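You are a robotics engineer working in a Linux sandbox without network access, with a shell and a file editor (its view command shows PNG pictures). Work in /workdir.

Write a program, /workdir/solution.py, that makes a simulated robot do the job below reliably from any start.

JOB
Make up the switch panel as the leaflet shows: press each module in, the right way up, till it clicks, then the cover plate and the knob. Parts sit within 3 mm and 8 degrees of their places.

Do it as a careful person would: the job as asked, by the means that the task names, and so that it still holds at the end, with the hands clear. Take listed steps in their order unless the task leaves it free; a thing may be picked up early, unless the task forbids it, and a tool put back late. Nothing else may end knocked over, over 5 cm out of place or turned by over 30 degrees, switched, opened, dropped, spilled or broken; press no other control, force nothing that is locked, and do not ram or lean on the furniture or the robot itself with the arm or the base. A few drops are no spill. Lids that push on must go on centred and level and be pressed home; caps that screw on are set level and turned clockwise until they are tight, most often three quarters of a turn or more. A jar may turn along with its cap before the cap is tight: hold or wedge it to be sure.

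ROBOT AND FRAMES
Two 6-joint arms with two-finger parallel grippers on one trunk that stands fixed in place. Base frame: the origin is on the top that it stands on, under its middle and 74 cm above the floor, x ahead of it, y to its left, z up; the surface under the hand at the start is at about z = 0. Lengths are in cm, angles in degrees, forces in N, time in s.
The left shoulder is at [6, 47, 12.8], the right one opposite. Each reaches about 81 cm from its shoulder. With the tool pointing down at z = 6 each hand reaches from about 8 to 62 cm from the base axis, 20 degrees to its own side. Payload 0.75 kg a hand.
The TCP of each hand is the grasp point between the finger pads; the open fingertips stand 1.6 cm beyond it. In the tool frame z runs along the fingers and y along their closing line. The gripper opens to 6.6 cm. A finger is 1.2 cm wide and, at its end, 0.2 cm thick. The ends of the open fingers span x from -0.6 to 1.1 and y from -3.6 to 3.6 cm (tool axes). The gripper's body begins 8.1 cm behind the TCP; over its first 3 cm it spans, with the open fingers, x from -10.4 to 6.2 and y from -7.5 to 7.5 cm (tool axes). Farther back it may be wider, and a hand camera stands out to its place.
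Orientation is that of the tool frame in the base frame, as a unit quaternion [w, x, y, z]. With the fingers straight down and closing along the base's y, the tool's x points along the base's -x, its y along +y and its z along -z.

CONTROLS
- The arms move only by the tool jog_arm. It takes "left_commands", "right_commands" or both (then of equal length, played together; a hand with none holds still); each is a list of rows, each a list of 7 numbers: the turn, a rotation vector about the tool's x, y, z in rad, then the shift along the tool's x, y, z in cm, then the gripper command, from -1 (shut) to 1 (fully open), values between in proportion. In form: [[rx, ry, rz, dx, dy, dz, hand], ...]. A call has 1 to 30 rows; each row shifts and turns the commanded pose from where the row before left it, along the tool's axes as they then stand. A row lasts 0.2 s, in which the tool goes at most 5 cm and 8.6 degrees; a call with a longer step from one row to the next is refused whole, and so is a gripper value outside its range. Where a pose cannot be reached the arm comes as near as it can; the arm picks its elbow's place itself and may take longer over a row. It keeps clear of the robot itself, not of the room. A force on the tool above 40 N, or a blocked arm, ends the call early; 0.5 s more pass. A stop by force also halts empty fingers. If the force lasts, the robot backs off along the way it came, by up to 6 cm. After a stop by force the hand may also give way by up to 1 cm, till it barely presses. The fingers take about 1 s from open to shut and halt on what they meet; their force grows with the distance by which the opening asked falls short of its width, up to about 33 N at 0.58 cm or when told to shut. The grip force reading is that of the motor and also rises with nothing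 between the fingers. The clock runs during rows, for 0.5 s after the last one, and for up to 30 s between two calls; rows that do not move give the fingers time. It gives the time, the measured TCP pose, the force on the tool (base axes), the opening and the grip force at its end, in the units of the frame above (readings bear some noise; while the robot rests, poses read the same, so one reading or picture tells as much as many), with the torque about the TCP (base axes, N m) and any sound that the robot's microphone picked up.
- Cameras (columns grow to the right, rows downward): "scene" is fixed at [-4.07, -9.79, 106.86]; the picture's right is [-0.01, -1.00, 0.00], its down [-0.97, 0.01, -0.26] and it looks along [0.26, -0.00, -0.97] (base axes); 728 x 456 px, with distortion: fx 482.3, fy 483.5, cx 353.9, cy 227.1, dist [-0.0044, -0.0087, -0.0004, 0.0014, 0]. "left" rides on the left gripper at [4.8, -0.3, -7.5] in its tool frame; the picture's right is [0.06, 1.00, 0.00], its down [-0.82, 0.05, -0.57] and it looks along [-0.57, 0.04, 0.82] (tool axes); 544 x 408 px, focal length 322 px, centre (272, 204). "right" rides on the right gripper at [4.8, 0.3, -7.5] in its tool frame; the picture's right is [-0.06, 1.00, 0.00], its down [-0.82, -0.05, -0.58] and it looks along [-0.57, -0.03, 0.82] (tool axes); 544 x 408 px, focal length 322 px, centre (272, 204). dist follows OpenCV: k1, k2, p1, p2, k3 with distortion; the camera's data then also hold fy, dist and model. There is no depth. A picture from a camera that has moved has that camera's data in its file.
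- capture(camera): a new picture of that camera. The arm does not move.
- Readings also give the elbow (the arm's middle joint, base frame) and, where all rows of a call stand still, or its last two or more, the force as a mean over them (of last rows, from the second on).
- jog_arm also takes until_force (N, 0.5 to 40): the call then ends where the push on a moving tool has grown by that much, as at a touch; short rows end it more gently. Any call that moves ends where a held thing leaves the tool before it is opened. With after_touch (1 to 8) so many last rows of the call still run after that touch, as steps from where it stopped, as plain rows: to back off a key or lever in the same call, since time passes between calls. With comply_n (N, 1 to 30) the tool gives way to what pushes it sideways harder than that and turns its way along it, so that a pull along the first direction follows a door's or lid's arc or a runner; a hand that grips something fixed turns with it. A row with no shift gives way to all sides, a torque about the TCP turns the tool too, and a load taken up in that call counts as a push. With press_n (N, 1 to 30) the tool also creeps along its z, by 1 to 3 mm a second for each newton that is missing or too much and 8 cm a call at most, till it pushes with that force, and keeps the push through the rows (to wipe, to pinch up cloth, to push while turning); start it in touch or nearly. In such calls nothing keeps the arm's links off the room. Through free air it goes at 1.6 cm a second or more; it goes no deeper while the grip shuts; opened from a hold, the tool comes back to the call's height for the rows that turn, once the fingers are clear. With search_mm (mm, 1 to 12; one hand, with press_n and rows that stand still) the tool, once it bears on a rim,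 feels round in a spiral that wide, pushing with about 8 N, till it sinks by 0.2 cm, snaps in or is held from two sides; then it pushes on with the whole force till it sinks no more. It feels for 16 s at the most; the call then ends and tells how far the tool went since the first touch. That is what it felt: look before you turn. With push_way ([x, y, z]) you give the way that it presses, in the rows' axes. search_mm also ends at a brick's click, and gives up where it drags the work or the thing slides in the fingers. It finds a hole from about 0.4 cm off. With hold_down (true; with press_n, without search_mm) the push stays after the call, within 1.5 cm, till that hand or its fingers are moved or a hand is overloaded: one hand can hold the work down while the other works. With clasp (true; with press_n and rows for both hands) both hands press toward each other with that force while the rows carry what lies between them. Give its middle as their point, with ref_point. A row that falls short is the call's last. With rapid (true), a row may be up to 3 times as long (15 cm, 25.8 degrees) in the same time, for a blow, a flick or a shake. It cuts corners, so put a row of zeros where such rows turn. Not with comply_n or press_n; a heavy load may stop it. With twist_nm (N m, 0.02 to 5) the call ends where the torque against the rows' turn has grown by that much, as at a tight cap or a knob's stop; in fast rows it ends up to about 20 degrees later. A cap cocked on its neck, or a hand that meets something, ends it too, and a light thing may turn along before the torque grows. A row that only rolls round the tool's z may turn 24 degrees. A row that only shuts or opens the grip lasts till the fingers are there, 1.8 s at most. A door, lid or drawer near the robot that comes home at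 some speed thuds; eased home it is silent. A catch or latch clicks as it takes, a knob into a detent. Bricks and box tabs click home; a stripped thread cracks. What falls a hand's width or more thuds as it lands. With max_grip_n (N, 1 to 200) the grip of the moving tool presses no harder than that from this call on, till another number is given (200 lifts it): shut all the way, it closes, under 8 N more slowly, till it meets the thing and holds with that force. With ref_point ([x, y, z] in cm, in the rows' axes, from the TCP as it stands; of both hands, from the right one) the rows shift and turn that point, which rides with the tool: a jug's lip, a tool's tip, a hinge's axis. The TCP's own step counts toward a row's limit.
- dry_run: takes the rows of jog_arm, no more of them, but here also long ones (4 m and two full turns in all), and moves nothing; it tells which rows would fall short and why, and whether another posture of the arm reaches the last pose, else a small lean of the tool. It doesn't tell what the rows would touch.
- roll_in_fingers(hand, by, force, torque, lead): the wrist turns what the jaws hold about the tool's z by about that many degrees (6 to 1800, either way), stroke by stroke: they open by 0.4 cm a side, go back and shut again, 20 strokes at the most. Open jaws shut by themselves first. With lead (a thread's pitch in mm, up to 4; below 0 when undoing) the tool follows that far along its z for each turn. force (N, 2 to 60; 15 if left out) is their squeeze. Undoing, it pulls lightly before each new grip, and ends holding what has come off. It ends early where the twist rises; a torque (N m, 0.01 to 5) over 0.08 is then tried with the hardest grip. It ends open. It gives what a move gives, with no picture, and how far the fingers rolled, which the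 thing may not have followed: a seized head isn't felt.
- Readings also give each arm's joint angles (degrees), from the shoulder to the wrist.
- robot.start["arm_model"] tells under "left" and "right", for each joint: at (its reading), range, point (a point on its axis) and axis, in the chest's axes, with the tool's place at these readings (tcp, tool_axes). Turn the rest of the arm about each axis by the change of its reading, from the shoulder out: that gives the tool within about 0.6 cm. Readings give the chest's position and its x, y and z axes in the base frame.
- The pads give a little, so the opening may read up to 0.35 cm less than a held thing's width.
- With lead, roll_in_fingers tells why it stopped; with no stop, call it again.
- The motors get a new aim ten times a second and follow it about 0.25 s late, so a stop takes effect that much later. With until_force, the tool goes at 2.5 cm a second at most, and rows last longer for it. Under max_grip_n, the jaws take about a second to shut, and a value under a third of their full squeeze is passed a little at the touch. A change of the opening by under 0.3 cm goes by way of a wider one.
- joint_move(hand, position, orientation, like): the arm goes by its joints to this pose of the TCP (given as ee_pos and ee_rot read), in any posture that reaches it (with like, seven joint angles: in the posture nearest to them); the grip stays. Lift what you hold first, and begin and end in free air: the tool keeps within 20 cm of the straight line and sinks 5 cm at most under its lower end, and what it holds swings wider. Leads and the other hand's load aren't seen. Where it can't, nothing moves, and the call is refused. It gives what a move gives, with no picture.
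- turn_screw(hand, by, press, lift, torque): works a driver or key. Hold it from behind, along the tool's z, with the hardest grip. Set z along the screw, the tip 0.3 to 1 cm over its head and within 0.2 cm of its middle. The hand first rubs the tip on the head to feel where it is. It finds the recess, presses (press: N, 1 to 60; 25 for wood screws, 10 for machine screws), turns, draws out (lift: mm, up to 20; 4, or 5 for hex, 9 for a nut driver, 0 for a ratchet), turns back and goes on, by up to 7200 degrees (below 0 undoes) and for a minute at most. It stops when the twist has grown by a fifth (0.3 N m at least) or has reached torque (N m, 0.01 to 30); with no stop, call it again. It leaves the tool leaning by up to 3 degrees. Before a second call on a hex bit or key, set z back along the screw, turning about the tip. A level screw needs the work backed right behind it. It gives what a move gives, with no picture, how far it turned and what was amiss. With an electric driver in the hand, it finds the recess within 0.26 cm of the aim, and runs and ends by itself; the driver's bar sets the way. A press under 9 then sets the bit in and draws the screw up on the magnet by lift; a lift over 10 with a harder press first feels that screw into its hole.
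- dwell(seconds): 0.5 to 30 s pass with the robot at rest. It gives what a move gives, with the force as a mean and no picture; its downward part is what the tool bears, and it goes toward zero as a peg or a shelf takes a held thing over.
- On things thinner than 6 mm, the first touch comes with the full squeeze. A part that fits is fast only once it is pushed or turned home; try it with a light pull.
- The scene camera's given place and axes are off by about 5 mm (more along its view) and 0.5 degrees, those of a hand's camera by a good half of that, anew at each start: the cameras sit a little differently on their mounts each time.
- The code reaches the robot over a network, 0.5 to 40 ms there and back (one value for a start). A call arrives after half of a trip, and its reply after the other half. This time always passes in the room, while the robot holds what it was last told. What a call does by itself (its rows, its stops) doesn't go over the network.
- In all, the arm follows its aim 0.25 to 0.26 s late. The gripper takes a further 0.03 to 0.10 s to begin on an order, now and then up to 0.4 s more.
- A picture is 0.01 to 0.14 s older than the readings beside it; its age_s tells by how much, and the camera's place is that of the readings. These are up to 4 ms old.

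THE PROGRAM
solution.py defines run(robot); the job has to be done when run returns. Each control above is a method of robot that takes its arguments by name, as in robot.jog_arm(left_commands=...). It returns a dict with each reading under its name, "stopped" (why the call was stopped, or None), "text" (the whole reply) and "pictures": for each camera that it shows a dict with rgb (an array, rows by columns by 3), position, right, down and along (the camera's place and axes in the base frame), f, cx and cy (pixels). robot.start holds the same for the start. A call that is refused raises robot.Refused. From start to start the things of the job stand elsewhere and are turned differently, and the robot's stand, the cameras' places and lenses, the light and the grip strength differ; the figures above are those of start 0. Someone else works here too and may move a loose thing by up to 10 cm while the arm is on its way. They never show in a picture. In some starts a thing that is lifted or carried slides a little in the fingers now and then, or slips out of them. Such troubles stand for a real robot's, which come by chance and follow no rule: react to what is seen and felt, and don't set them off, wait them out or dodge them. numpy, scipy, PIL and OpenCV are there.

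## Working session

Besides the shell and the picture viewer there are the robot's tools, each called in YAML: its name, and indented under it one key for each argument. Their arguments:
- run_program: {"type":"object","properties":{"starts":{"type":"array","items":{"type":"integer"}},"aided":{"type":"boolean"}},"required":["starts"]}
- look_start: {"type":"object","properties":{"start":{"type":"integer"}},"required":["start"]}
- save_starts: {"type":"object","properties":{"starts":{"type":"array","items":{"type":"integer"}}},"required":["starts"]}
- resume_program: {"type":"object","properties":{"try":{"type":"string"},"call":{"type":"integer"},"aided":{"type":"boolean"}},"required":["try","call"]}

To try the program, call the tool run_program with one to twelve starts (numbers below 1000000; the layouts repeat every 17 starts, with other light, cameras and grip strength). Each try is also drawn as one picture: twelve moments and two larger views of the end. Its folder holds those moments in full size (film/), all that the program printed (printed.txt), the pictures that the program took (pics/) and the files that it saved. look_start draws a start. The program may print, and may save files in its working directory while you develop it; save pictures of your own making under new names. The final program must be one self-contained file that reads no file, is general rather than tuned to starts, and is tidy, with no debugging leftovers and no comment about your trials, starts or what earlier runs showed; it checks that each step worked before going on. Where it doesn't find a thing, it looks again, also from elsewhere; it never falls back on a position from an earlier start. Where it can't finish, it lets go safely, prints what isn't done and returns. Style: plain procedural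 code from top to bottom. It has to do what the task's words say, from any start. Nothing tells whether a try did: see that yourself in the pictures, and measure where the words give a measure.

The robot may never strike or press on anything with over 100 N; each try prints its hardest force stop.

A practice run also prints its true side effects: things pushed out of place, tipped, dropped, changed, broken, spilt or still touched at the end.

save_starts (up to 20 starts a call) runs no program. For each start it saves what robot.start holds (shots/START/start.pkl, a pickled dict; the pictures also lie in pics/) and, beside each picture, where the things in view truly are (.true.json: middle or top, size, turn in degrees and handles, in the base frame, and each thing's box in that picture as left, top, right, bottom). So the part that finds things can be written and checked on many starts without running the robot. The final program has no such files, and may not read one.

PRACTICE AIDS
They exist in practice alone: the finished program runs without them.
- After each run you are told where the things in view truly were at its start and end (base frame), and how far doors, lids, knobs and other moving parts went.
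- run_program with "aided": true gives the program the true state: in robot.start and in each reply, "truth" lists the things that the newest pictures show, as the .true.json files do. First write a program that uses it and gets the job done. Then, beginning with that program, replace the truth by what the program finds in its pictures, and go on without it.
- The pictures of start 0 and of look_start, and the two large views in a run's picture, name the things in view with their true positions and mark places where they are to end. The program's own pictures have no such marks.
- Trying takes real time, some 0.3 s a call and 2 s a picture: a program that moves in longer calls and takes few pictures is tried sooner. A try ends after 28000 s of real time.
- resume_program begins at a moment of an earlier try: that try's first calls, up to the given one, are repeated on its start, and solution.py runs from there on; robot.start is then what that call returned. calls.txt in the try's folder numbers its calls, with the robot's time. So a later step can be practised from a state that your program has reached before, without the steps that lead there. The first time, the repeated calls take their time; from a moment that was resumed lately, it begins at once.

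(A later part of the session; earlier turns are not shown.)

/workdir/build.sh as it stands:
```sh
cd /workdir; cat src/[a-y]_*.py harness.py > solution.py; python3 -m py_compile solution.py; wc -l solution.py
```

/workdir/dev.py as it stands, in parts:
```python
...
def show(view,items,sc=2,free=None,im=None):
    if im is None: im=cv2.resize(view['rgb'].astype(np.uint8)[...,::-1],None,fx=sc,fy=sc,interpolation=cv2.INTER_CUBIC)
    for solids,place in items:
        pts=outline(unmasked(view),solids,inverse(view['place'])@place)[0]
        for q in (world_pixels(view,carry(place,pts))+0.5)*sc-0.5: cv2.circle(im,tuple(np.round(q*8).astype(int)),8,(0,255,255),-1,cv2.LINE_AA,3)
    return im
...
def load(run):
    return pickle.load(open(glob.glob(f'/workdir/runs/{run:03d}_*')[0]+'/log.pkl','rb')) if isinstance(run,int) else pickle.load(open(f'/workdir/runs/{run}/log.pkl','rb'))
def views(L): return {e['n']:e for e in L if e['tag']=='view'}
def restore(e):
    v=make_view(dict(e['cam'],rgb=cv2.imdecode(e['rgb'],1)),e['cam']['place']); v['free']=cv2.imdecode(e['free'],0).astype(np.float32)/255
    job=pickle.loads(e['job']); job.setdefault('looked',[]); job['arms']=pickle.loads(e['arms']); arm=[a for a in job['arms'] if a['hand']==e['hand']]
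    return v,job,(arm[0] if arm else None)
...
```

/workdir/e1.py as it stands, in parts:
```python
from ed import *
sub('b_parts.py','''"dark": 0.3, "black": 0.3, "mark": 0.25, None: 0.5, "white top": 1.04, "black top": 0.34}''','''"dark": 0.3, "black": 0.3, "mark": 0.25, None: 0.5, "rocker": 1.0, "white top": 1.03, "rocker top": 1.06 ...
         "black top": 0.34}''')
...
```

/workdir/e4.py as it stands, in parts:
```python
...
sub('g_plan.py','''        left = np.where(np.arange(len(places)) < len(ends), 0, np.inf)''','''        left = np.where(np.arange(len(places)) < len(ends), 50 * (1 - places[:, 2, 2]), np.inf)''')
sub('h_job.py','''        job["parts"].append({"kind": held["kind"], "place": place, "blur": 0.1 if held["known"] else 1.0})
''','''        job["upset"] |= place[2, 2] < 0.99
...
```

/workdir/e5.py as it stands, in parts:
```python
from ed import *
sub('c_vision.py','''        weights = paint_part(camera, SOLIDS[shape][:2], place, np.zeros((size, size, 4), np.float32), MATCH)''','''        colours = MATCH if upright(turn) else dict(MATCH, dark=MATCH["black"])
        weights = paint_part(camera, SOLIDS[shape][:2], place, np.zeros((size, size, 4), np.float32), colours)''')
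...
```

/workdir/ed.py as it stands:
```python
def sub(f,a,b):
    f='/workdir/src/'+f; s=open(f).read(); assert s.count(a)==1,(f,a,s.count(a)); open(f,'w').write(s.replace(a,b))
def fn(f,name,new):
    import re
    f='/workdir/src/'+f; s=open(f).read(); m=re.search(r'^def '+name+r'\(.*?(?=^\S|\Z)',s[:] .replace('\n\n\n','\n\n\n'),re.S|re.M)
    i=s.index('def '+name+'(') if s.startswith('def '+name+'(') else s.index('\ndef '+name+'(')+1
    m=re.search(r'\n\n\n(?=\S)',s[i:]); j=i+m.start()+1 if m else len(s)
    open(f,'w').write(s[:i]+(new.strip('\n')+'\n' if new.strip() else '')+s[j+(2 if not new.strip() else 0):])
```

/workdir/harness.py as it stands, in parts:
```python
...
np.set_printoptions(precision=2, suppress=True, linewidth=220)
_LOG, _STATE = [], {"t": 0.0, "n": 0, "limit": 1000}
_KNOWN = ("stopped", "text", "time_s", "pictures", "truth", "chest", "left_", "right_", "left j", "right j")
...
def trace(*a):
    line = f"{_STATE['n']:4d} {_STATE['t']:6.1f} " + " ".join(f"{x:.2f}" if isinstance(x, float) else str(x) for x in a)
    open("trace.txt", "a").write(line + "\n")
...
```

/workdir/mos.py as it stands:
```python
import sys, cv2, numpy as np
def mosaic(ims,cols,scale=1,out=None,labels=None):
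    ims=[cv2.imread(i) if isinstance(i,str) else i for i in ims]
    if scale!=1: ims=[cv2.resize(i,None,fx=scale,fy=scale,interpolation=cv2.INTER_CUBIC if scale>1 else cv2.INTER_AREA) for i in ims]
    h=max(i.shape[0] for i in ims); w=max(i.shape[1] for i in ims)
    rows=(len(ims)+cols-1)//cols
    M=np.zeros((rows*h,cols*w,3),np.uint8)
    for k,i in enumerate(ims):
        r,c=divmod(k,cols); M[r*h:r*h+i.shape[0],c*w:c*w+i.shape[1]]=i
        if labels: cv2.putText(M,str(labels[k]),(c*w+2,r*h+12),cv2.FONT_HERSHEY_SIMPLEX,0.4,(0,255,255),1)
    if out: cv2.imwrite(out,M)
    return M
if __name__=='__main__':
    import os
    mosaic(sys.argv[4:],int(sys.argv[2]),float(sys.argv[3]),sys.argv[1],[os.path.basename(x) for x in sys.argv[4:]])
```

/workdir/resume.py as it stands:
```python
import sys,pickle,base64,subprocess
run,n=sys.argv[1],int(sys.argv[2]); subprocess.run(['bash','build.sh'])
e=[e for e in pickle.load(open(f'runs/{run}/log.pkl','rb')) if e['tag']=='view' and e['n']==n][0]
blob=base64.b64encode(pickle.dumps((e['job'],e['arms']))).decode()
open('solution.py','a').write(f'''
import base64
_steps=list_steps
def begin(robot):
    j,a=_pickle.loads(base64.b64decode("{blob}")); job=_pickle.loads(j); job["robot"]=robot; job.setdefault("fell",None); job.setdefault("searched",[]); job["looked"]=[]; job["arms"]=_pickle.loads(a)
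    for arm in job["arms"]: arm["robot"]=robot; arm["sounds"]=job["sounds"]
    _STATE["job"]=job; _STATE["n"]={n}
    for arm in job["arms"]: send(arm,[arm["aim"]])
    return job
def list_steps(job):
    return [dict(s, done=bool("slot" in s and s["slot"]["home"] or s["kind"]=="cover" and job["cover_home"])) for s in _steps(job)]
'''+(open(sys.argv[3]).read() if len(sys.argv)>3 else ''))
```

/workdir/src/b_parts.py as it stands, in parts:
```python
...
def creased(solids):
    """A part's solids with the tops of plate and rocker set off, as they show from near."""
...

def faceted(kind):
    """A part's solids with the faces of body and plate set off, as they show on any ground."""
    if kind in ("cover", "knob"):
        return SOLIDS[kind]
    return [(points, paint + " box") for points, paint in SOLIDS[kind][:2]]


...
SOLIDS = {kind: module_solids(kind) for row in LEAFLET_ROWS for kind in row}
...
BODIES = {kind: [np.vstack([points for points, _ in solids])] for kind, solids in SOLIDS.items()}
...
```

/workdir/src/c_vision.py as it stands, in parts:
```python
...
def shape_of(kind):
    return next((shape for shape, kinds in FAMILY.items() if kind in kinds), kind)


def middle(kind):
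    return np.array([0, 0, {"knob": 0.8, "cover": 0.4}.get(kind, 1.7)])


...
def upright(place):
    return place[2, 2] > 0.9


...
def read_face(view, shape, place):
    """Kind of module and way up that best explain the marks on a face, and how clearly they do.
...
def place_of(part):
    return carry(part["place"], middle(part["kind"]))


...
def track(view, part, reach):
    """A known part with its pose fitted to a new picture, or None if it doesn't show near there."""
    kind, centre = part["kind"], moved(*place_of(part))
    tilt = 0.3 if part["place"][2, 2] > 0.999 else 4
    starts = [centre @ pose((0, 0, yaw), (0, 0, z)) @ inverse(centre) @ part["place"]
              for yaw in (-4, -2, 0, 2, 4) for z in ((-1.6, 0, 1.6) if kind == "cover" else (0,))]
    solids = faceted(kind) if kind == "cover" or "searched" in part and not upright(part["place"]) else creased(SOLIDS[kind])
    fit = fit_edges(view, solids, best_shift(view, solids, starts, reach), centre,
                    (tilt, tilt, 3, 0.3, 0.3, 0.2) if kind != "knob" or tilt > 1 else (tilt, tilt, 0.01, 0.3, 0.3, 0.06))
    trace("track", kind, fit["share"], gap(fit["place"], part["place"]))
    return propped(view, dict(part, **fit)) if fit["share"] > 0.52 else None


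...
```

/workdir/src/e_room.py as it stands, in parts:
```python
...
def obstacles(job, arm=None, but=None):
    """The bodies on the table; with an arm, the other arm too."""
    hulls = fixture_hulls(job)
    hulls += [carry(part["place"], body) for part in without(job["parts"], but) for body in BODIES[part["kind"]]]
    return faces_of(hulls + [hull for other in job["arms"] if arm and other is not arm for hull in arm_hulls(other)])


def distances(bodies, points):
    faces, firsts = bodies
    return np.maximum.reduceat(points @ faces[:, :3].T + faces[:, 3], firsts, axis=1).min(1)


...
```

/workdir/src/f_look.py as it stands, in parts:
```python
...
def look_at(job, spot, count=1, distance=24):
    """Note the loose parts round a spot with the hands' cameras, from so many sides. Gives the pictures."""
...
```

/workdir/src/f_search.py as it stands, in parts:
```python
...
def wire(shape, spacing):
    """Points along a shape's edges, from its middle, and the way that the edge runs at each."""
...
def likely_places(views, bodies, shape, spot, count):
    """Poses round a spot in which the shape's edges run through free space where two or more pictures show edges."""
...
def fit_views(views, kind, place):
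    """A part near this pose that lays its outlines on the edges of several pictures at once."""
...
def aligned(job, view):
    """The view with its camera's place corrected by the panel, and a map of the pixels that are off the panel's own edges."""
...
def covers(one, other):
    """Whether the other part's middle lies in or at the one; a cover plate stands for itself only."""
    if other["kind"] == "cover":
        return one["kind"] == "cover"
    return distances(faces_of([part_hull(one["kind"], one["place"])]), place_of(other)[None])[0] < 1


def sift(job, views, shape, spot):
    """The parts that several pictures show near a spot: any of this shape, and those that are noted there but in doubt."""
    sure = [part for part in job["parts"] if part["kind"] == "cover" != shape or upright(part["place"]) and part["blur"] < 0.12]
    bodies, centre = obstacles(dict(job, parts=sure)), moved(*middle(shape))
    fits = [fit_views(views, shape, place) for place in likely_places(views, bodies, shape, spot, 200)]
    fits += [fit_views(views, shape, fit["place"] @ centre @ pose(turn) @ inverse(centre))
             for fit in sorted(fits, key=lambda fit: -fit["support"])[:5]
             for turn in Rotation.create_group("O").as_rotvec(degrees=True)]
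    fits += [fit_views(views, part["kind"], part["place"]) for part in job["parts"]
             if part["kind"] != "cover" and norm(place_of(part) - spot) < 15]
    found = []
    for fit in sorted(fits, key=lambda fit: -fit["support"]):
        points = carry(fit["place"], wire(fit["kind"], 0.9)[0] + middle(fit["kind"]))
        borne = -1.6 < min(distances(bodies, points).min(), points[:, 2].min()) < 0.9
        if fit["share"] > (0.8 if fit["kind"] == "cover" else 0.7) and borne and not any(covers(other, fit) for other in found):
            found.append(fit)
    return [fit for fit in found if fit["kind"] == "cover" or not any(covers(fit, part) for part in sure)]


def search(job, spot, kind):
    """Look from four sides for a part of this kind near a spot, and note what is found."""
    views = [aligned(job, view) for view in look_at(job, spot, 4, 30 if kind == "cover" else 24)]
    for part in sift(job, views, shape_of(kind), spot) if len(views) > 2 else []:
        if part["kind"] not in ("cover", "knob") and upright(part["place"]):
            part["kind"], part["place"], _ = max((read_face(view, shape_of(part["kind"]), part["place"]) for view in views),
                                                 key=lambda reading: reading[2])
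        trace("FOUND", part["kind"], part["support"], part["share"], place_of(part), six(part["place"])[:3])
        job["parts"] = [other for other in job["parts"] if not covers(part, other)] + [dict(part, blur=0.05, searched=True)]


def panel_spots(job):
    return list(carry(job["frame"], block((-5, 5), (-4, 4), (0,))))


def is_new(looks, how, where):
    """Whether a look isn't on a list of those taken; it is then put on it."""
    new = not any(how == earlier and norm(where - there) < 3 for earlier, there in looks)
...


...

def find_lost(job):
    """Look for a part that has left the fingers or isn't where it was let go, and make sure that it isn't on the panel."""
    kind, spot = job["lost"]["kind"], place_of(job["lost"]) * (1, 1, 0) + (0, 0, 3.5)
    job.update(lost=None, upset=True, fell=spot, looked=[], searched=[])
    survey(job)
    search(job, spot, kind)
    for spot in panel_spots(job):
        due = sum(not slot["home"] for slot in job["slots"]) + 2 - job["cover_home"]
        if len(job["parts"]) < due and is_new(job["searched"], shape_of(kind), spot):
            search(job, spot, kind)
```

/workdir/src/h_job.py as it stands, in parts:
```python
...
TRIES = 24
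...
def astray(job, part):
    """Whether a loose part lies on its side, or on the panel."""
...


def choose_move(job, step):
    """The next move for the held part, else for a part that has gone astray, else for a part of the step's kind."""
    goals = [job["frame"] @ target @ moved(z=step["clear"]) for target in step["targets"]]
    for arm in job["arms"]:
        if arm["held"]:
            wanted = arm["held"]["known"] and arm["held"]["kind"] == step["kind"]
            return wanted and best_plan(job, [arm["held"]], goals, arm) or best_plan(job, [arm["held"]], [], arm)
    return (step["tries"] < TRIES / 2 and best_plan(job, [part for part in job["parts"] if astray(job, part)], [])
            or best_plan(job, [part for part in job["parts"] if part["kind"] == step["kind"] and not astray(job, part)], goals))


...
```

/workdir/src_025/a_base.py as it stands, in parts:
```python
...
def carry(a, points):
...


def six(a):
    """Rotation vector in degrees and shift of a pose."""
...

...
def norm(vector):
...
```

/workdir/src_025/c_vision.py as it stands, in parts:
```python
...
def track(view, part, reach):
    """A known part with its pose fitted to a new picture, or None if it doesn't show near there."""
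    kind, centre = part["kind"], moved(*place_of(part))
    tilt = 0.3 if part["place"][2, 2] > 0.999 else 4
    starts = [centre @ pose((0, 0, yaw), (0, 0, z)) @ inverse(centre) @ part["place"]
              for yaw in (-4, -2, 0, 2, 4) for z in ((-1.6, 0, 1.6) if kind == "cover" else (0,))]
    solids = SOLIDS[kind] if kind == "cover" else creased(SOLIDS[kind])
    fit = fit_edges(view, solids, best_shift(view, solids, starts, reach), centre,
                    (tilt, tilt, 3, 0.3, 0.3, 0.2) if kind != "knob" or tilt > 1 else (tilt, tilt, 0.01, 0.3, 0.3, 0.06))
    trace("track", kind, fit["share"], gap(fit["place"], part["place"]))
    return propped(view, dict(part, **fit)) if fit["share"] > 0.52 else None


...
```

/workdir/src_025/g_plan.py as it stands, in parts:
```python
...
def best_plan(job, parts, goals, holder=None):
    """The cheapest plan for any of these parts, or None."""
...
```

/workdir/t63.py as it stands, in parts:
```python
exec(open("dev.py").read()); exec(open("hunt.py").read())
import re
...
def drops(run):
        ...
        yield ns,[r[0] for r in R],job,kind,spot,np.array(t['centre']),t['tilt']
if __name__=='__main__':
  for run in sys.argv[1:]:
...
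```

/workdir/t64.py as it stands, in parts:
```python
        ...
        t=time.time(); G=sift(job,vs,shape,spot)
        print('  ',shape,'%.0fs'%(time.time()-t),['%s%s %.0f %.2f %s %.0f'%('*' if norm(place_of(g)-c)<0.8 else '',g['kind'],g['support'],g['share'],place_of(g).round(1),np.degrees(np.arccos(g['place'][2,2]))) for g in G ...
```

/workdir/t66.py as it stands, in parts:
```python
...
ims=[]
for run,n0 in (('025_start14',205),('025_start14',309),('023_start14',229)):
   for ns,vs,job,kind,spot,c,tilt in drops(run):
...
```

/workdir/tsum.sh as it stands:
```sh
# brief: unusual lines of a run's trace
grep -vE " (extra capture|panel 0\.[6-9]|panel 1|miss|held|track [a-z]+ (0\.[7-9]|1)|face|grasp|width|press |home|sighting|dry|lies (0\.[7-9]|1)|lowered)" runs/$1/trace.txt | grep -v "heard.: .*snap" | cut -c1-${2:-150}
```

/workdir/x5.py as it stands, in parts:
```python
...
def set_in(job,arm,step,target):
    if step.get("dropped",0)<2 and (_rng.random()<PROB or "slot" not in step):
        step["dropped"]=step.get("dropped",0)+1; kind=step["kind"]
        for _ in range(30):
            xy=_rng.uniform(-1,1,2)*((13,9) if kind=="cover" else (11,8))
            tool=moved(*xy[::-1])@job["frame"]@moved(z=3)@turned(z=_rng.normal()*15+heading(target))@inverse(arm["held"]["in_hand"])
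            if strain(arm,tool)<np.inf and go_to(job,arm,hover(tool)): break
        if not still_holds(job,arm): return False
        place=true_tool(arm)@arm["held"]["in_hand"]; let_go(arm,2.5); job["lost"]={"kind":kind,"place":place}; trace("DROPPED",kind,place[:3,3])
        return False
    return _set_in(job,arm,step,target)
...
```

resume_program:
  try: "021_start14"
  call: 487
  aided: true

```text
start 14: the program ran to its end; ended at 1654 s after 157 calls; force stops 0; side effects: none; picture: runs/027_start14/film.png
truly, at the start (base frame, cm): plain rocker module middle [0.8, 14.1, 1.7], turned 57.0 degrees; plain rocker module middle [26.0, -12.0, 1.7], turned -11.0 degrees; plain rocker module middle [31.7, 40.6, 1.7], turned 96.0 degrees; plain rocker module middle [50.8, 25.5, 1.7], turned -83.0 degrees; red-lit rocker module middle [12.1, -3.0, 1.8], turned -83.0 degrees; blank module middle [7.4, 21.7, 1.5], turned 110.0 degrees; fan regulator module middle [46.8, 16.6, 2.1], turned -93.0 degrees; black charger module middle [29.4, 32.2, 1.5], turned -66.0 degrees; amber lamp module middle [12.6, -14.6, 1.7], turned 118.0 degrees; red-lit rocker module middle [20.4, 26.1, 1.8], turned -177.0 degrees; socket module middle [30.7, 22.8, 1.5], turned -105.0 degrees; red-lit rocker module middle [22.2, -30.3, 1.8], turned -123.0 degrees; socket module middle [46.8, 37.4, 1.5], turned 51.0 degrees; grey regulator knob middle [19.7, 34.7, 0.8], turned 167.0 degrees; white cover plate middle [38.3, -20.2, 2.0], turned -95.0 degrees; beech plate rest middle [38.3, -20.2, 0.8], turned -95.0 degrees
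truly, at the end (base frame, cm): plain rocker module middle [31.2, 10.6, 4.7], turned -90.0 degrees; plain rocker module middle [31.2, 8.4, 4.8], turned -90.0 degrees; plain rocker module middle [31.2, 12.9, 4.7], turned -90.0 degrees; plain rocker module middle [31.2, 6.1, 4.7], turned -90.0 degrees; red-lit rocker module middle [23.9, 8.4, 4.8], turned -90.0 degrees; blank module middle [31.2, 1.6, 4.5], turned 90.0 degrees; fan regulator module middle [31.1, -1.7, 5.1], turned -90.0 degrees; black charger module middle [23.9, 12.9, 4.5], turned -90.0 degrees; amber lamp module middle [23.9, 10.6, 4.7], turned 90.0 degrees; red-lit rocker module middle [31.2, 3.9, 4.8], turned -90.0 degrees; socket module middle [23.9, 5.0, 4.5], turned -90.0 degrees; red-lit rocker module middle [23.8, 1.6, 4.8], turned -90.0 degrees; socket module middle [23.8, -1.8, 4.5], turned -90.0 degrees; grey regulator knob middle [19.7, 34.7, 0.8], turned 167.0 degrees; white cover plate middle [36.9, 17.0, 4.0], turned -80.0 degrees; beech plate rest middle [38.3, -20.2, 0.8], turned -95.0 degrees
^^^^^
  File "solution.py", line 714, in command
    reply = listen(arm["sounds"], control(**arguments))
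                                  ~~~~~~~^^^^^^^^^^^^^
  File "solution.py", line 2062, in call
    if _time.time() - _STATE["t0"] > _STATE["limit"]: raise RuntimeError("wall limit")
                                                      ^^^^^^^^^^^^^^^^^^^^^^^^^^^^^^^^
RuntimeError: wall limit

wall 1009 cpu 411 sim 1654 calls 644
```

```bash
cd /workdir; bash tsum.sh 027_start14 130 | grep -v " parts " | cut -c1-140 | head -90
```

```text
 489  825.8 STEP cover
 491  830.9 DROPPED cover [27.84  6.57 11.57]
 493  836.7 cover 0.21 0.36 [ -0.    -0.    -4.48  34.84 -19.35   1.6 ]
 502  864.0 FOUND cover 332.58 0.97 [27.76  6.45  6.78] [-0.39 -0.18 77.9 ]
 502  864.0 plan cover 9.13 left [27.76  6.45] 2.70 [  0.    -0.   180.    -1.78   0.     1.35] [27.66  5.12  7.38] 1
 512  905.7 DROPPED cover [35.47 11.43 12.16]
 514  909.9 cover 0.21 0.34 [ -0.    -0.    -4.34  34.85 -19.36   1.6 ]
 524  952.0 plan blank 22.93 left [33.48 26.64] 4.50 [-49.61   0.   173.03  -0.66   0.     3.15] [ 6. 14.  0.] None
 526  980.9 track blank 0.28 [-4.32 -3.24 -6.87  0.72 -1.71  0.76]
 526  980.9 LOOK FURTHER cover survey 0
 528  987.4 cover 0.21 0.37 [ -0.    -0.    -4.36  34.84 -19.36   1.6 ]
 528  987.4 LOOK FURTHER cover survey 45
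 531  998.8 cover 0.15 0.31 [  0.     0.   -84.47  31.05  17.02   1.6 ]
 531  998.8 plan plain 21.84 left [44.48  8.99] 2.20 [-55.85 -55.85 -76.87   0.     0.86   3.2 ] [  4.33 -19.42   0.63] None
 535 1017.5 track plain 0.43 [ 2.77  8.49  5.55 -1.92  1.41  0.09]
 535 1017.5 LOOK FURTHER cover survey -45
 539 1029.7 cover 0.20 0.38 [ -0.    -0.    -4.42  34.84 -19.37   1.6 ]
 539 1029.7 plan blank 21.74 left [33.5  26.62] 4.50 [  0.   -56.     0.    -0.51   0.     3.3 ] [  4. -20.   0.] None
 543 1047.9 track blank 0.19 [-3.37  0.95  0.48 -0.15 -1.21 -0.08]
 543 1047.9 LOOK FURTHER cover search [23.59 10.06  5.18]
 552 1076.3 LOOK FURTHER cover search [31.58 10.18  5.18]
 561 1130.5 LOOK FURTHER cover search [23.74  0.06  5.18]
 573 1194.4 LOOK FURTHER cover search [31.74  0.18  5.18]
 584 1257.6 LOOK FURTHER cover search [36.  14.   1.5]
 594 1320.3 LOOK FURTHER cover search [36.   0.   1.5]
 604 1386.1 LOOK FURTHER cover search [22.  14.   1.5]
 613 1438.8 LOOK FURTHER cover search [50.  14.   1.5]
 623 1504.0 LOOK FURTHER cover search [36.  28.   1.5]
 632 1563.7 LOOK FURTHER cover search [22.   0.   1.5]
 643 1627.0 LOOK FURTHER cover search [50.   0.   1.5]
 644 1654.2 Traceback (most recent call last):
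  File "solution.py", line 2085, in run
    try: _run(_Robot(robot))
         ~~~~^^^^^^^^^^^^^^^
  File "solution.py", line 2034, in run
    step["done"] = do_step(job, step)
                   ~~~~~~~^^^^^^^^^^^
  File "solution.py", line 1966, in do_step
    if holding or not look_further(job, step["kind"]):
                      ~~~~~~~~~~~~^^^^^^^^^^^^^^^^^^^
  File "solution.py", line 1408, in look_further
    search(job, spot, kind)
    ~~~~~~^^^^^^^^^^^^^^^^^
  File "solution.py", line 1368, in search
    views = [aligned(job, view) for view in look_at(job, spot, 4, 30 if kind == "cover" else 24)]
                                            ~~~~~~~^^^^^^^^^^^^^^^^^^^^^^^^^^^^^^^^^^^^^^^^^^^^^
  File "solution.py", line 1230, in look_at
    if go_to(job, arm, tool, FULL_OPENING):
       ~~~~~^^^^^^^^^^^^^^^^^^^^^^^^^^^^^^
  File "solution.py", line 1020, in go_to
    return all(park(job, other) for other in job["arms"] if other is not arm) and travel(job, arm, goal, opening)
                                                                                  ~~~~~~^^^^^^^^^^^^^^^^^^^^^^^^^
  File "solution.py", line 1008, in travel
    return best[0] > min(wanted, 0.5) and all(follow(arm, leg) for leg in best[1])
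                                          ~~~^^^^^^^^^^^^^^^^^^^^^^^^^^^^^^^^^^^^^
  File "solution.py", line 1008, in <genexpr>
    return best[0] > min(wanted, 0.5) and all(follow(arm, leg) for leg in best[1])
                                              ~~~~~~^^^^^^^^^^
  File "solution.py", line 2080, in follow
    q0, learned, known = arm["q"].copy(), arm["learned"].copy(), arm["aim_known"]; ok = _follow(arm, path, learn, **k); h = arm["h
                                                                                        ~~~~~~~^^^^^^^^^^^^^^^^^^^^^^^
  File "solution.py", line 781, in follow
    if not send(arm, aims + aims[-1:], **options):
           ~~~~^^^^^^^^^^^^^^^^^^^^^^^^^^^^^^^^^^
  File "solution.py", line 740, in send
    went = all(command(arm, arm["robot"].jog_arm, **{arm["hand"] + "_commands": rows[first:first + 30]}, **options)
               for first in range(0, len(rows), 30))
  File "solution.py", line 740, in <genexpr>
    went = all(command(arm, arm["robot"].jog_arm, **{arm["hand"] + "_commands": rows[first:first + 30]}, **options)
               ~~~~~~~^^^^^^^^^^^^^^^^^^^^^^^^^^^^^^^^^^^^^^^^^^^^^^^^^^^^^^^^^^^^^^^^^^^^^^^^^^^^^^^^^^^^^^^^^^^^^
  File "solution.py", line 714, in command
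    reply = listen(arm["sounds"], control(**arguments))
                                  ~~~~~~~^^^^^^^^^^^^^
  File "solution.py", line 2062, in call
    if _time.time() - _STATE["t0"] > _STATE["limit"]: raise RuntimeError("wall limit")
                                                      ^^^^^^^^^^^^^^^^^^^^^^^^^^^^^^^^
RuntimeError: wall limit
```

```bash
cd /workdir && cat > t67.py <<'EOF'
exec(open("dev.py").read())
L=load('027_start14'); V=views(L); ims=[]
for lo,hi,spot in ((514,524,(35.47,11.43,3.5)),(552,561,(31.58,10.18,5.18)),(584,594,(36,14,1.5))):
    ns=[n for n in V if lo<n<=hi and V[n]['hand']]; R=[restore(V[n]) for n in ns]; job=R[-1][1]; vs=[aligned(job,r[0]) for r in R]; spot=np.array(spot)
    print(ns,[ (t['centre'],t['tilt']) for t in V[ns[0]]['truth'] if 'cover' in t['name']],[(p['kind'],place_of(p).round(1),round(p['blur'],2)) for p in job['parts']])
    sure = [part for part in job["parts"] if upright(part["place"]) and part["blur"] < 0.12]; bodies=obstacles(dict(job,parts=sure))
    F=likely_places(vs,bodies,'cover',spot,40); G=sorted([dict(fit_views(vs,'cover',p),rank=i) for i,p in enumerate(F)],key=lambda g:-g['support'])
    for g in G[:3]:
        pts=carry(g['place'],wire('cover',0.9)[0]+middle('cover')); print(g['rank'],g['support'],g['share'],place_of(g),np.degrees(np.arccos(g['place'][2,2])),distances(bodies,pts).min(),pts[:,2].min())
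    if lo!=552: ims+=[show(v,[(SOLIDS['cover'],G[0]['place'])],1) for v in vs]
mosaic(ims,4,0.9,'v/a.png')
EOF
python3 t67.py
```

```text
[516, 518, 521, 524] [([36.9, 17.0, 4.0], 27)] [('knob', array([19.4, 34.8,  0.6]), 0.07), ('knob', array([24.4, 18.6,  0.8]), np.float64(1.57)), ('knob', array([38.3, 15.4,  0.8]), np.float64(1.61)), ('blank', array([38.6, 12.9,  1.7]), np.float64(1.02)), ('blank', array([21.9, 17.8,  1.7]), np.float64(0.45)), ('socket', array([37.9,  9.4,  1.7]), np.float64(1.1)), ('blank', array([31.9, 26.3,  1.1]), np.float64(1.88)), ('blank', array([29.9, 19.8,  1.7]), np.float64(0.88))]
0 222.1926910273006 0.7545499868294256 [36.81 17.27  4.  ] 26.11560215216515 0.6735051701471999 0.7612243516057213
1 143.8919873049109 0.6041248644595955 [37.07 15.93  3.87] 25.490294445162572 0.4589797624412366 0.7428316840996012
4 108.44385844322932 0.5664571847585332 [36.32 19.79  3.88] 25.89897573070763 0.38251553192102605 0.7781944998316823
[554, 556, 559, 561] [([36.9, 17.0, 4.0], 27)] [('knob', array([19.4, 34.8,  0.6]), 0.07), ('knob', array([24.4, 18.6,  0.8]), np.float64(1.57)), ('knob', array([38.3, 15.4,  0.8]), np.float64(1.61)), ('blank', array([38.6, 12.9,  1.7]), np.float64(1.02)), ('blank', array([21.9, 17.8,  1.7]), np.float64(0.45)), ('blank', array([29.9, 19.8,  1.7]), np.float64(0.88)), ('socket', array([37.9,  9.4,  1.7]), np.float64(1.1)), ('knob', array([42.4, 20.8,  0.8]), np.float64(1.2)), ('plain', array([38.5,  6.7,  1.7]), np.float64(0.87)), ('knob', array([35.9, 18.8,  0.8]), np.float64(1.48))]
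0 194.16373297319532 0.756466481173289 [36.8  17.27  3.99] 26.23438490778924 0.6662782788877468 0.7583372775228625
1 112.26192152689471 0.575089287366414 [37.06 15.95  3.98] 26.059590142181612 0.5987916174005461 0.8245787999237666
3 104.89718090079364 0.5723710149480749 [36.45 18.67  4.32] 27.40985815192498 0.638172645780541 0.8685359264451202
[586, 588, 591, 594] [([36.9, 17.0, 4.0], 27)] [('knob', array([19.4, 34.8,  0.6]), 0.07), ('knob', array([24.4, 18.6,  0.8]), np.float64(1.57)), ('knob', array([38.3, 15.4,  0.8]), np.float64(1.61)), ('blank', array([38.6, 12.9,  1.7]), np.float64(1.02)), ('blank', array([21.9, 17.8,  1.7]), np.float64(0.45)), ('socket', array([37.9,  9.4,  1.7]), np.float64(1.1)), ('knob', array([42.4, 20.8,  0.8]), np.float64(1.2)), ('plain', array([38.5,  6.7,  1.7]), np.float64(0.87)), ('knob', array([35.9, 18.8,  0.8]), np.float64(1.48)), ('blank', array([30.3, 19.7,  1.8]), np.float64(0.26)), ('blank', array([43.3, 18.1,  1.5]), np.float64(0.71))]
0 231.05359893142094 0.7507589158797342 [36.81 17.26  4.01] 26.19135941134472 0.6811445299081029 0.7920724757613793
2 153.45516456249698 0.6234592234539336 [36.55 18.55  3.98] 26.12632742624676 0.6083104521874283 0.7631770257858963
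1 135.66894944522687 0.5820213269755213 [37.07 15.92  3.95] 25.735449033703876 0.5372979817044801 0.8334756420712548
```

View /workdir/v/a.png

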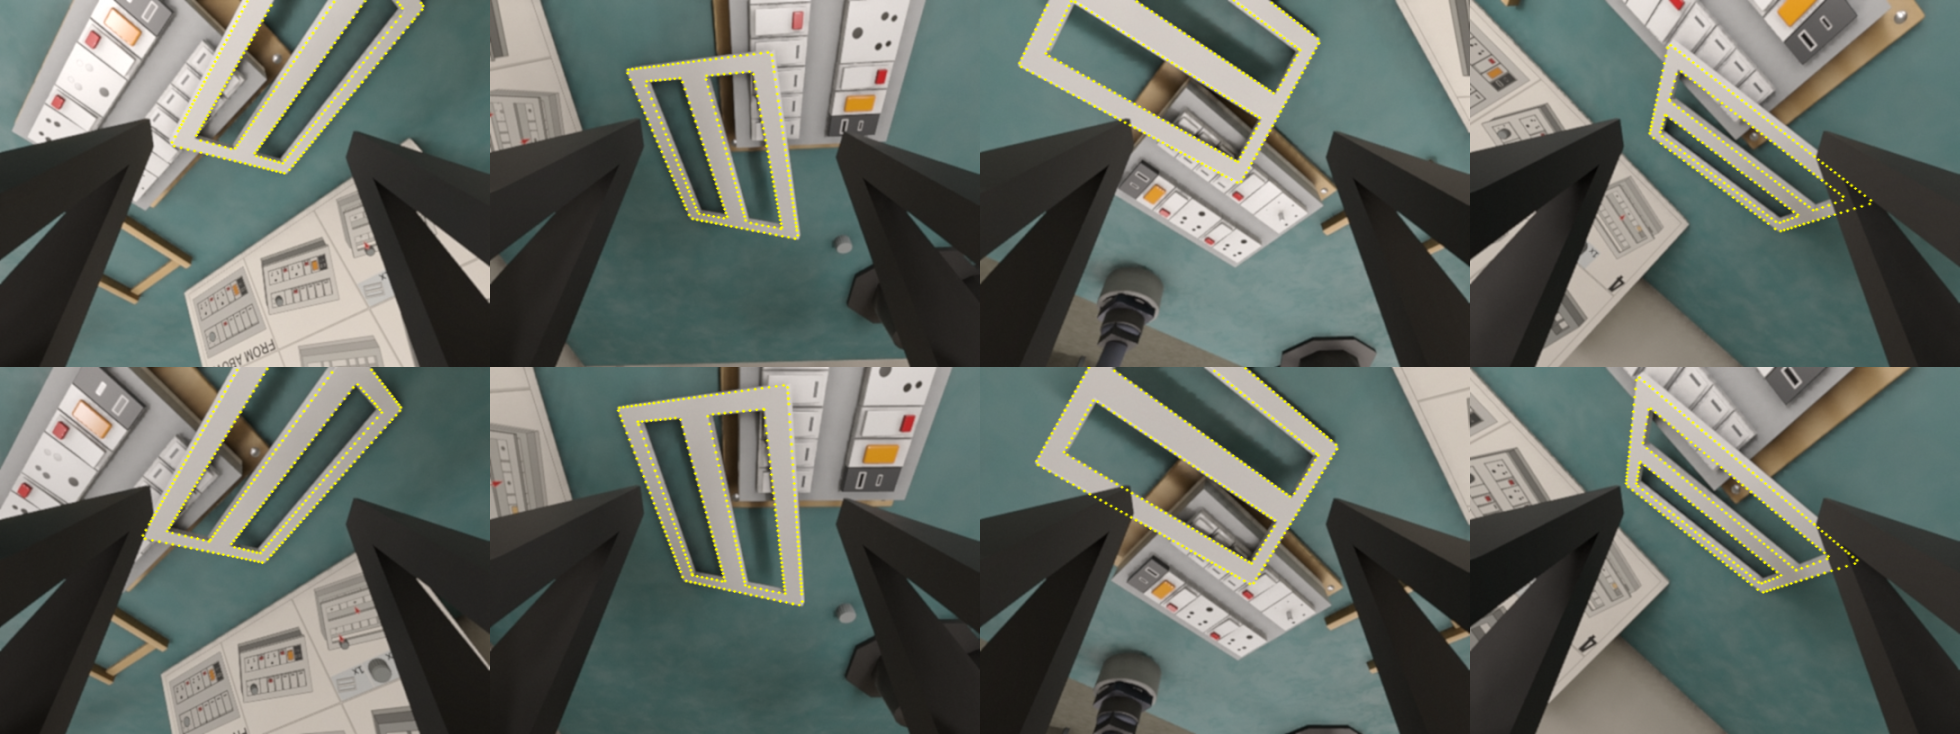

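```bash
cd /workdir && cat > p1.py <<'EOF'
from ed import *
fn('b_parts.py','faceted','''def faceted(kind):
    """A part's solids with their faces set off, as they show on any ground and from any side."""
    if kind == "cover":
        return [(bar, "white") for bar in BODIES[kind]] + [(top, "white top") for top, _ in SOLIDS[kind]]
    return [(points, paint + " box" * (kind != "knob")) for points, paint in SOLIDS[kind][:2]]
''')
sub('c_vision.py','''    solids = faceted(kind) if kind == "cover" or "searched" in part and not upright(part["place"]) else creased(SOLIDS[kind])
''','''    solids = SOLIDS[kind] if kind == "cover" else creased(SOLIDS[kind])
    solids = faceted(kind) if "searched" in part and part["place"][2, 2] < 0.98 else solids
''')
sub('f_search.py','''fit["share"] > (0.8 if fit["kind"] == "cover" else 0.7) and''','''fit["share"] > 0.7 and''')
sub('f_search.py','''    for spot in panel_spots(job):
        due = sum(not slot["home"] for slot in job["slots"]) + 2 - job["cover_home"]
        if len(job["parts"]) < due and is_new(job["searched"], shape_of(kind), spot):''','''    for spot in panel_spots(job):
        noted = sum(shape_of(part["kind"]) == shape_of(kind) for part in job["parts"])
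        if noted < still_loose(job, kind) and is_new(job["searched"], shape_of(kind), spot):''')
sub('f_search.py','''def find_lost(job):''','''def still_loose(job, kind):
    """How many parts of this kind's shape are not yet in their places."""
    kinds = [slot["kind"] for slot in job["slots"] if not slot["home"]] + ["knob"] + ["cover"] * (not job["cover_home"])
    return sum(shape_of(other) == shape_of(kind) for other in kinds)


def find_lost(job):''')
sub('h_job.py','''    return (step["tries"] < TRIES / 2 and best_plan(job, [part for part in job["parts"] if astray(job, part)], [])
''','''    strays = [part for part in job["parts"] if astray(job, part) and still_loose(job, part["kind"])]
    return (step["tries"] < TRIES / 2 and best_plan(job, strays, [])
''')
EOF
python3 p1.py; sed -i 's/if lo!=552: ims/if 0: ims/; s/^mosaic.*//; s/for g in G\[:3\]/for g in G[:2]/; s/^    print(ns,.*//' t67.py; python3 t67.py > o1.txt &
cd /workdir; cat > t68.py <<'EOF'
exec(open("t63.py").read().split("if __name__")[0].replace('exec(open("hunt.py").read())',''))
for run in ('023_start14','025_start14'):
   for ns,vs,job,kind,spot,c,tilt in drops(run):
    vs=[aligned(job,v) for v in vs]; bodies=obstacles(dict(job,parts=[]))
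    G=sorted([fit_views(vs,'cover',p) for p in likely_places(vs,bodies,'cover',spot,30)],key=lambda g:-g['support']); g=G[0]
    pts=carry(g['place'],wire('cover',0.9)[0]+middle('cover')); print(ns[0],kind,'%.0f %.2f'%(g['support'],g['share']),place_of(g),distances(bodies,pts).min().round(2),max(x['share'] for x in G))
EOF
python3 t68.py; wait; cat o1.txt
```

```text
188 red 13 0.28 [27.56  5.42  7.14] 0.22 0.27646487228503
207 socket 28 0.29 [30.38 -5.14  7.97] -0.55 0.2880040558181353
229 regulator 73 0.33 [33.16  5.33  6.52] -0.14 0.3316831233197719
253 blank 0 0.17 [26.98  7.42  7.11] -0.81 0.2883269589289934
205 socket 71 0.41 [27.84  5.22  4.65] -0.26 0.4136541580682363
231 knob 0 0.22 [29.04 10.71  6.31] -0.26 0.2350995212399873
309 socket 15 0.18 [16.98  5.16  6.93] -1.92 0.2963387327068084
334 charger 13 0.25 [51.63 -2.5   4.23] -3.25 0.25455161071654253
360 cover 485 0.92 [29.64 -1.96  5.8 ] 0.6 0.9237682623924889
0 355.785188483869 0.7970008990100297 [36.86 17.3   3.95] 26.016647692999744 0.6012885426761647 0.7619103331591206
1 254.82158011433097 0.6568446639892578 [37.19 15.9   3.72] 25.2025042247779 0.23358311793401665 0.7122438026662414
0 333.2793362833965 0.8169439438402435 [36.85 17.3   3.94] 26.221593965253156 0.6080119570667311 0.7131431261206984
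1 220.48292189843812 0.6458236760689429 [37.14 15.91  3.88] 25.646379695175057 0.3664418364584421 0.8496634974038066
0 406.8152478489164 0.8282822289222518 [36.84 17.29  3.98] 26.215803397113838 0.6529949681489269 0.7597459345032807
2 279.25630205259097 0.6864564767144221 [36.6  18.57  3.94] 26.054211866946954 0.6090190037903653 0.758103633451161
```

```bash
cd /workdir && sed -i 's/points\[:, 2\].min()) < 0.9/points[:, 2].min()) < 1.2/' src/f_search.py && sed -i 's/^            tool=moved(\*xy\[::-1\])/            xy=np.array([6.3,7.8]) if kind=="cover" and step["dropped"]==1 and _==0 else xy\n            tool=moved(*xy[::-1])/' x5.py && python3 resume.py 021_start14 487 x5.py
```

```text
2096 solution.py
```

resume_program:
  try: "021_start14"
  call: 487
  aided: true

```text
start 14: the program ran to its end; ended at 1847 s after 362 calls; force stops 0; side effects: sp knob is still touched; picture: runs/028_start14/film.png
truly, at the start (base frame, cm): plain rocker module middle [0.8, 14.1, 1.7], turned 57.0 degrees; plain rocker module middle [26.0, -12.0, 1.7], turned -11.0 degrees; plain rocker module middle [31.7, 40.6, 1.7], turned 96.0 degrees; plain rocker module middle [50.8, 25.5, 1.7], turned -83.0 degrees; red-lit rocker module middle [12.1, -3.0, 1.8], turned -83.0 degrees; blank module middle [7.4, 21.7, 1.5], turned 110.0 degrees; fan regulator module middle [46.8, 16.6, 2.1], turned -93.0 degrees; black charger module middle [29.4, 32.2, 1.5], turned -66.0 degrees; amber lamp module middle [12.6, -14.6, 1.7], turned 118.0 degrees; red-lit rocker module middle [20.4, 26.1, 1.8], turned -177.0 degrees; socket module middle [30.7, 22.8, 1.5], turned -105.0 degrees; red-lit rocker module middle [22.2, -30.3, 1.8], turned -123.0 degrees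; socket module middle [46.8, 37.4, 1.5], turned 51.0 degrees; grey regulator knob middle [19.7, 34.7, 0.8], turned 167.0 degrees; white cover plate middle [38.3, -20.2, 2.0], turned -95.0 degrees; beech plate rest middle [38.3, -20.2, 0.8], turned -95.0 degrees
truly, at the end (base frame, cm): plain rocker module middle [31.2, 6.1, 4.7], turned -90.0 degrees; red-lit rocker module middle [23.9, 8.4, 4.8], turned -90.0 degrees; blank module middle [31.2, 1.6, 4.5], turned 90.0 degrees; fan regulator module middle [31.1, -1.7, 5.1], turned -90.0 degrees; black charger module middle [23.9, 12.9, 4.5], turned -90.0 degrees; amber lamp module middle [23.9, 10.6, 4.7], turned 90.0 degrees; red-lit rocker module middle [31.2, 3.9, 4.8], turned -90.0 degrees; socket module middle [23.9, 5.0, 4.5], turned -90.0 degrees; red-lit rocker module middle [23.8, 1.6, 4.8], turned -91.0 degrees; socket module middle [23.9, -1.7, 4.5], turned -90.0 degrees; grey regulator knob middle [30.8, -1.7, 11.7], turned 51.0 degrees; white cover plate middle [27.5, 5.0, 5.6], turned -90.0 degrees; beech plate rest middle [38.3, -20.2, 0.8], turned -94.0 degrees; leaflet middle [61.6, -0.7, 13.3], turned -93.0 degrees
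^^^^^
  File "solution.py", line 715, in command
    reply = listen(arm["sounds"], control(**arguments))
                                  ~~~~~~~^^^^^^^^^^^^^
  File "solution.py", line 2070, in call
    if _time.time() - _STATE["t0"] > _STATE["limit"]: raise RuntimeError("wall limit")
                                                      ^^^^^^^^^^^^^^^^^^^^^^^^^^^^^^^^
RuntimeError: wall limit

wall 1003 cpu 274 sim 1847 calls 849
```

```bash
cd /workdir; bash tsum.sh 028_start14 130 | grep -v " parts " | grep -v "^ *File\|^    " | cut -c1-140 | head -70
```

```text
 489  825.8 STEP cover
 491  829.0 DROPPED cover [32.76 -5.75 11.52]
 493  833.6 cover 0.35 0.60 [  0.02  -0.01 -72.04  32.66  -8.88   1.61]
 505  880.8 FOUND cover 468.23 0.92 [32.45 -9.56  4.17] [ 16.97 -16.41 112.3 ]
 505  880.8 plan cover 8.06 right [32.42 -9.42] 2.70 [ 0.   16.    0.    0.53  0.    1.24] [27.66  5.12  7.38] 0
 517  932.9 DROPPED cover [35.61 -5.98 12.11]
 519  937.3 cover 0.42 0.47 [   0.      0.01 -107.98   39.09   -8.29    1.6 ]
 531  986.6 FOUND cover 417.16 0.86 [38.35 -8.44  4.34] [18.5  -5.65 75.05]
 531  986.6 plan cover 10.48 right [38.31 -8.33] 2.70 [ 12.56  -0.   179.56   2.85  -0.     1.38] [27.66  5.12  7.38] 0
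 561 1067.8 STEP knob
 562 1067.8 plan knob 5.46 left [19.44 34.83] 2.36 [ -2.09  -7.82 -29.95   0.11  -0.06   1.93] [31.41 -1.58  6.73] 1
 574 1091.9 DROPPED knob [32.09  2.4  11.9 ]
 586 1125.6 FOUND knob 17.69 0.81 [35.18 -3.67  7.22] [-34.97  89.27  33.12]
 586 1125.6 plan knob 20.63 left [34.6  -4.22] 2.36 [-68.88   0.   166.3   -0.98   0.     1.38] [ 5.69 14.    0.46] None
 603 1168.8 plan knob 5.00 right [37.87 -8.59] 2.36 [  0.    -0.   120.    -0.14   0.24   1.9 ] [31.41 -1.58  6.73] 5
 606 1180.5 track knob 0.20 [5.08 0.3  0.56 0.12 1.91 0.46]
 606 1180.5 plan knob 5.94 left [ 4.87 13.8 ] 2.36 [  2.09   7.82 -29.95   0.37  -0.22   1.85] [31.41 -1.58  6.73] 10
 618 1206.7 DROPPED knob [23.61  2.25 11.59]
 631 1248.4 LOOK FURTHER knob survey 0
 633 1268.0 LOOK FURTHER knob look_at [38.1  -3.34  0.81]
 635 1276.2 LOOK FURTHER knob look_at [38.75 -0.15  1.72]
 637 1279.1 LOOK FURTHER knob look_at [31.73 -9.62  1.75]
 639 1282.6 LOOK FURTHER knob survey 45
 642 1288.9 LOOK FURTHER knob survey -45
 645 1301.0 LOOK FURTHER knob look_at [22.   0.   1.5]
 649 1316.3 LOOK FURTHER knob look_at [22.  14.   1.5]
 651 1319.8 LOOK FURTHER knob look_at [8.  0.  1.5]
 653 1323.7 LOOK FURTHER knob look_at [ 22.  -14.    1.5]
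 656 1334.3 LOOK FURTHER knob look_at [36.  14.   1.5]
 659 1343.0 LOOK FURTHER knob look_at [ 8.  14.   1.5]
 661 1347.4 LOOK FURTHER knob look_at [ 36.  -14.    1.5]
 664 1356.5 LOOK FURTHER knob look_at [  8.  -14.    1.5]
 666 1361.0 LOOK FURTHER knob look_at [22.  28.   1.5]
 669 1369.2 LOOK FURTHER knob look_at [50.   0.   1.5]
 671 1378.0 LOOK FURTHER knob look_at [36.  28.   1.5]
 673 1384.8 LOOK FURTHER knob look_at [50.  14.   1.5]
 675 1389.0 LOOK FURTHER knob look_at [-6.   0.   1.5]
 678 1398.5 LOOK FURTHER knob look_at [ 8.  28.   1.5]
 680 1406.7 LOOK FURTHER knob look_at [ 22.  -28.    1.5]
 683 1415.1 LOOK FURTHER knob look_at [ 50.  -14.    1.5]
 685 1420.0 LOOK FURTHER knob look_at [-6.  14.   1.5]
 688 1430.5 LOOK FURTHER knob look_at [ 36.  -28.    1.5]
 691 1441.3 LOOK FURTHER knob look_at [ -6.  -14.    1.5]
 693 1446.7 LOOK FURTHER knob look_at [  8.  -28.    1.5]
 695 1451.7 LOOK FURTHER knob look_at [50.  28.   1.5]
 698 1460.4 LOOK FURTHER knob look_at [-6.  28.   1.5]
 700 1468.1 LOOK FURTHER knob look_at [22.  42.   1.5]
 702 1475.2 LOOK FURTHER knob look_at [ 50.  -28.    1.5]
 705 1482.7 LOOK FURTHER knob look_at [36.  42.   1.5]
 708 1489.1 LOOK FURTHER knob look_at [ -6.  -28.    1.5]
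 711 1498.1 LOOK FURTHER knob look_at [ 8.  42.   1.5]
 711 1498.1 LOOK FURTHER knob look_at [ 22.  -42.    1.5]
 713 1507.5 LOOK FURTHER knob look_at [ 36.  -42.    1.5]
 715 1511.2 LOOK FURTHER knob look_at [  8.  -42.    1.5]
 715 1511.2 LOOK FURTHER knob look_at [50.  42.   1.5]
 718 1518.4 LOOK FURTHER knob look_at [-6.  42.   1.5]
 721 1530.1 LOOK FURTHER knob look_at [ 50.  -42.    1.5]
 725 1543.3 LOOK FURTHER knob look_at [ -6.  -42.    1.5]
 728 1555.5 LOOK FURTHER knob look_at [22.  56.   1.5]
 732 1570.2 LOOK FURTHER knob look_at [36.  56.   1.5]
 734 1573.8 LOOK FURTHER knob look_at [ 8.  56.   1.5]
 737 1583.8 LOOK FURTHER knob look_at [ 22.  -56.    1.5]
 740 1596.5 LOOK FURTHER knob look_at [ 36.  -56.    1.5]
 742 1602.4 LOOK FURTHER knob look_at [50.  56.   1.5]
 745 1610.4 LOOK FURTHER knob look_at [  8.  -56.    1.5]
 748 1617.8 LOOK FURTHER knob look_at [-6.  56.   1.5]
 748 1617.8 LOOK FURTHER knob look_at [ 50.  -56.    1.5]
 750 1627.1 LOOK FURTHER knob look_at [ -6.  -56.    1.5]
 750 1627.1 LOOK FURTHER knob search [23.59 10.06  5.18]
 760 1655.5 LOOK FURTHER knob search [31.58 10.18  5.18]
```

```bash
cd /workdir && cat > p1.py <<'EOF'
from ed import *
fn('f_search.py','search','''def search(job, spot, kind):
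    """Look from four sides for a part of this kind near a spot. What shows there takes the place of what was in doubt."""
    views = [aligned(job, view) for view in look_at(job, spot, 4, 30 if kind == "cover" else 24)]
    if len(views) < 3:
        return
    found = sift(job, views, shape_of(kind), spot)
    job["parts"] = [part for part in job["parts"] if part["blur"] < 0.3 or norm(place_of(part) - spot) > 15]
    for part in found:
        if part["kind"] not in ("cover", "knob") and upright(part["place"]):
            part["kind"], part["place"], _ = max((read_face(view, shape_of(part["kind"]), part["place"]) for view in views),
                                                 key=lambda reading: reading[2])
        trace("FOUND", part["kind"], part["support"], part["share"], place_of(part), six(part["place"])[:3])
        job["parts"] = [other for other in job["parts"] if not covers(part, other)] + [dict(part, blur=0.05, searched=True)]
''')
sub('f_search.py','''shape_of(kind) for part in job["parts"])
        if noted''','''shape_of(kind) and part["blur"] < 0.4 for part in job["parts"])
        if noted''')
s=open('harness.py').read().replace('"limit": 1000','"limit": 800'); open('harness.py','w').write(s)
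EOF
python3 p1.py; bash build.sh
```

```text
2100 solution.py
```

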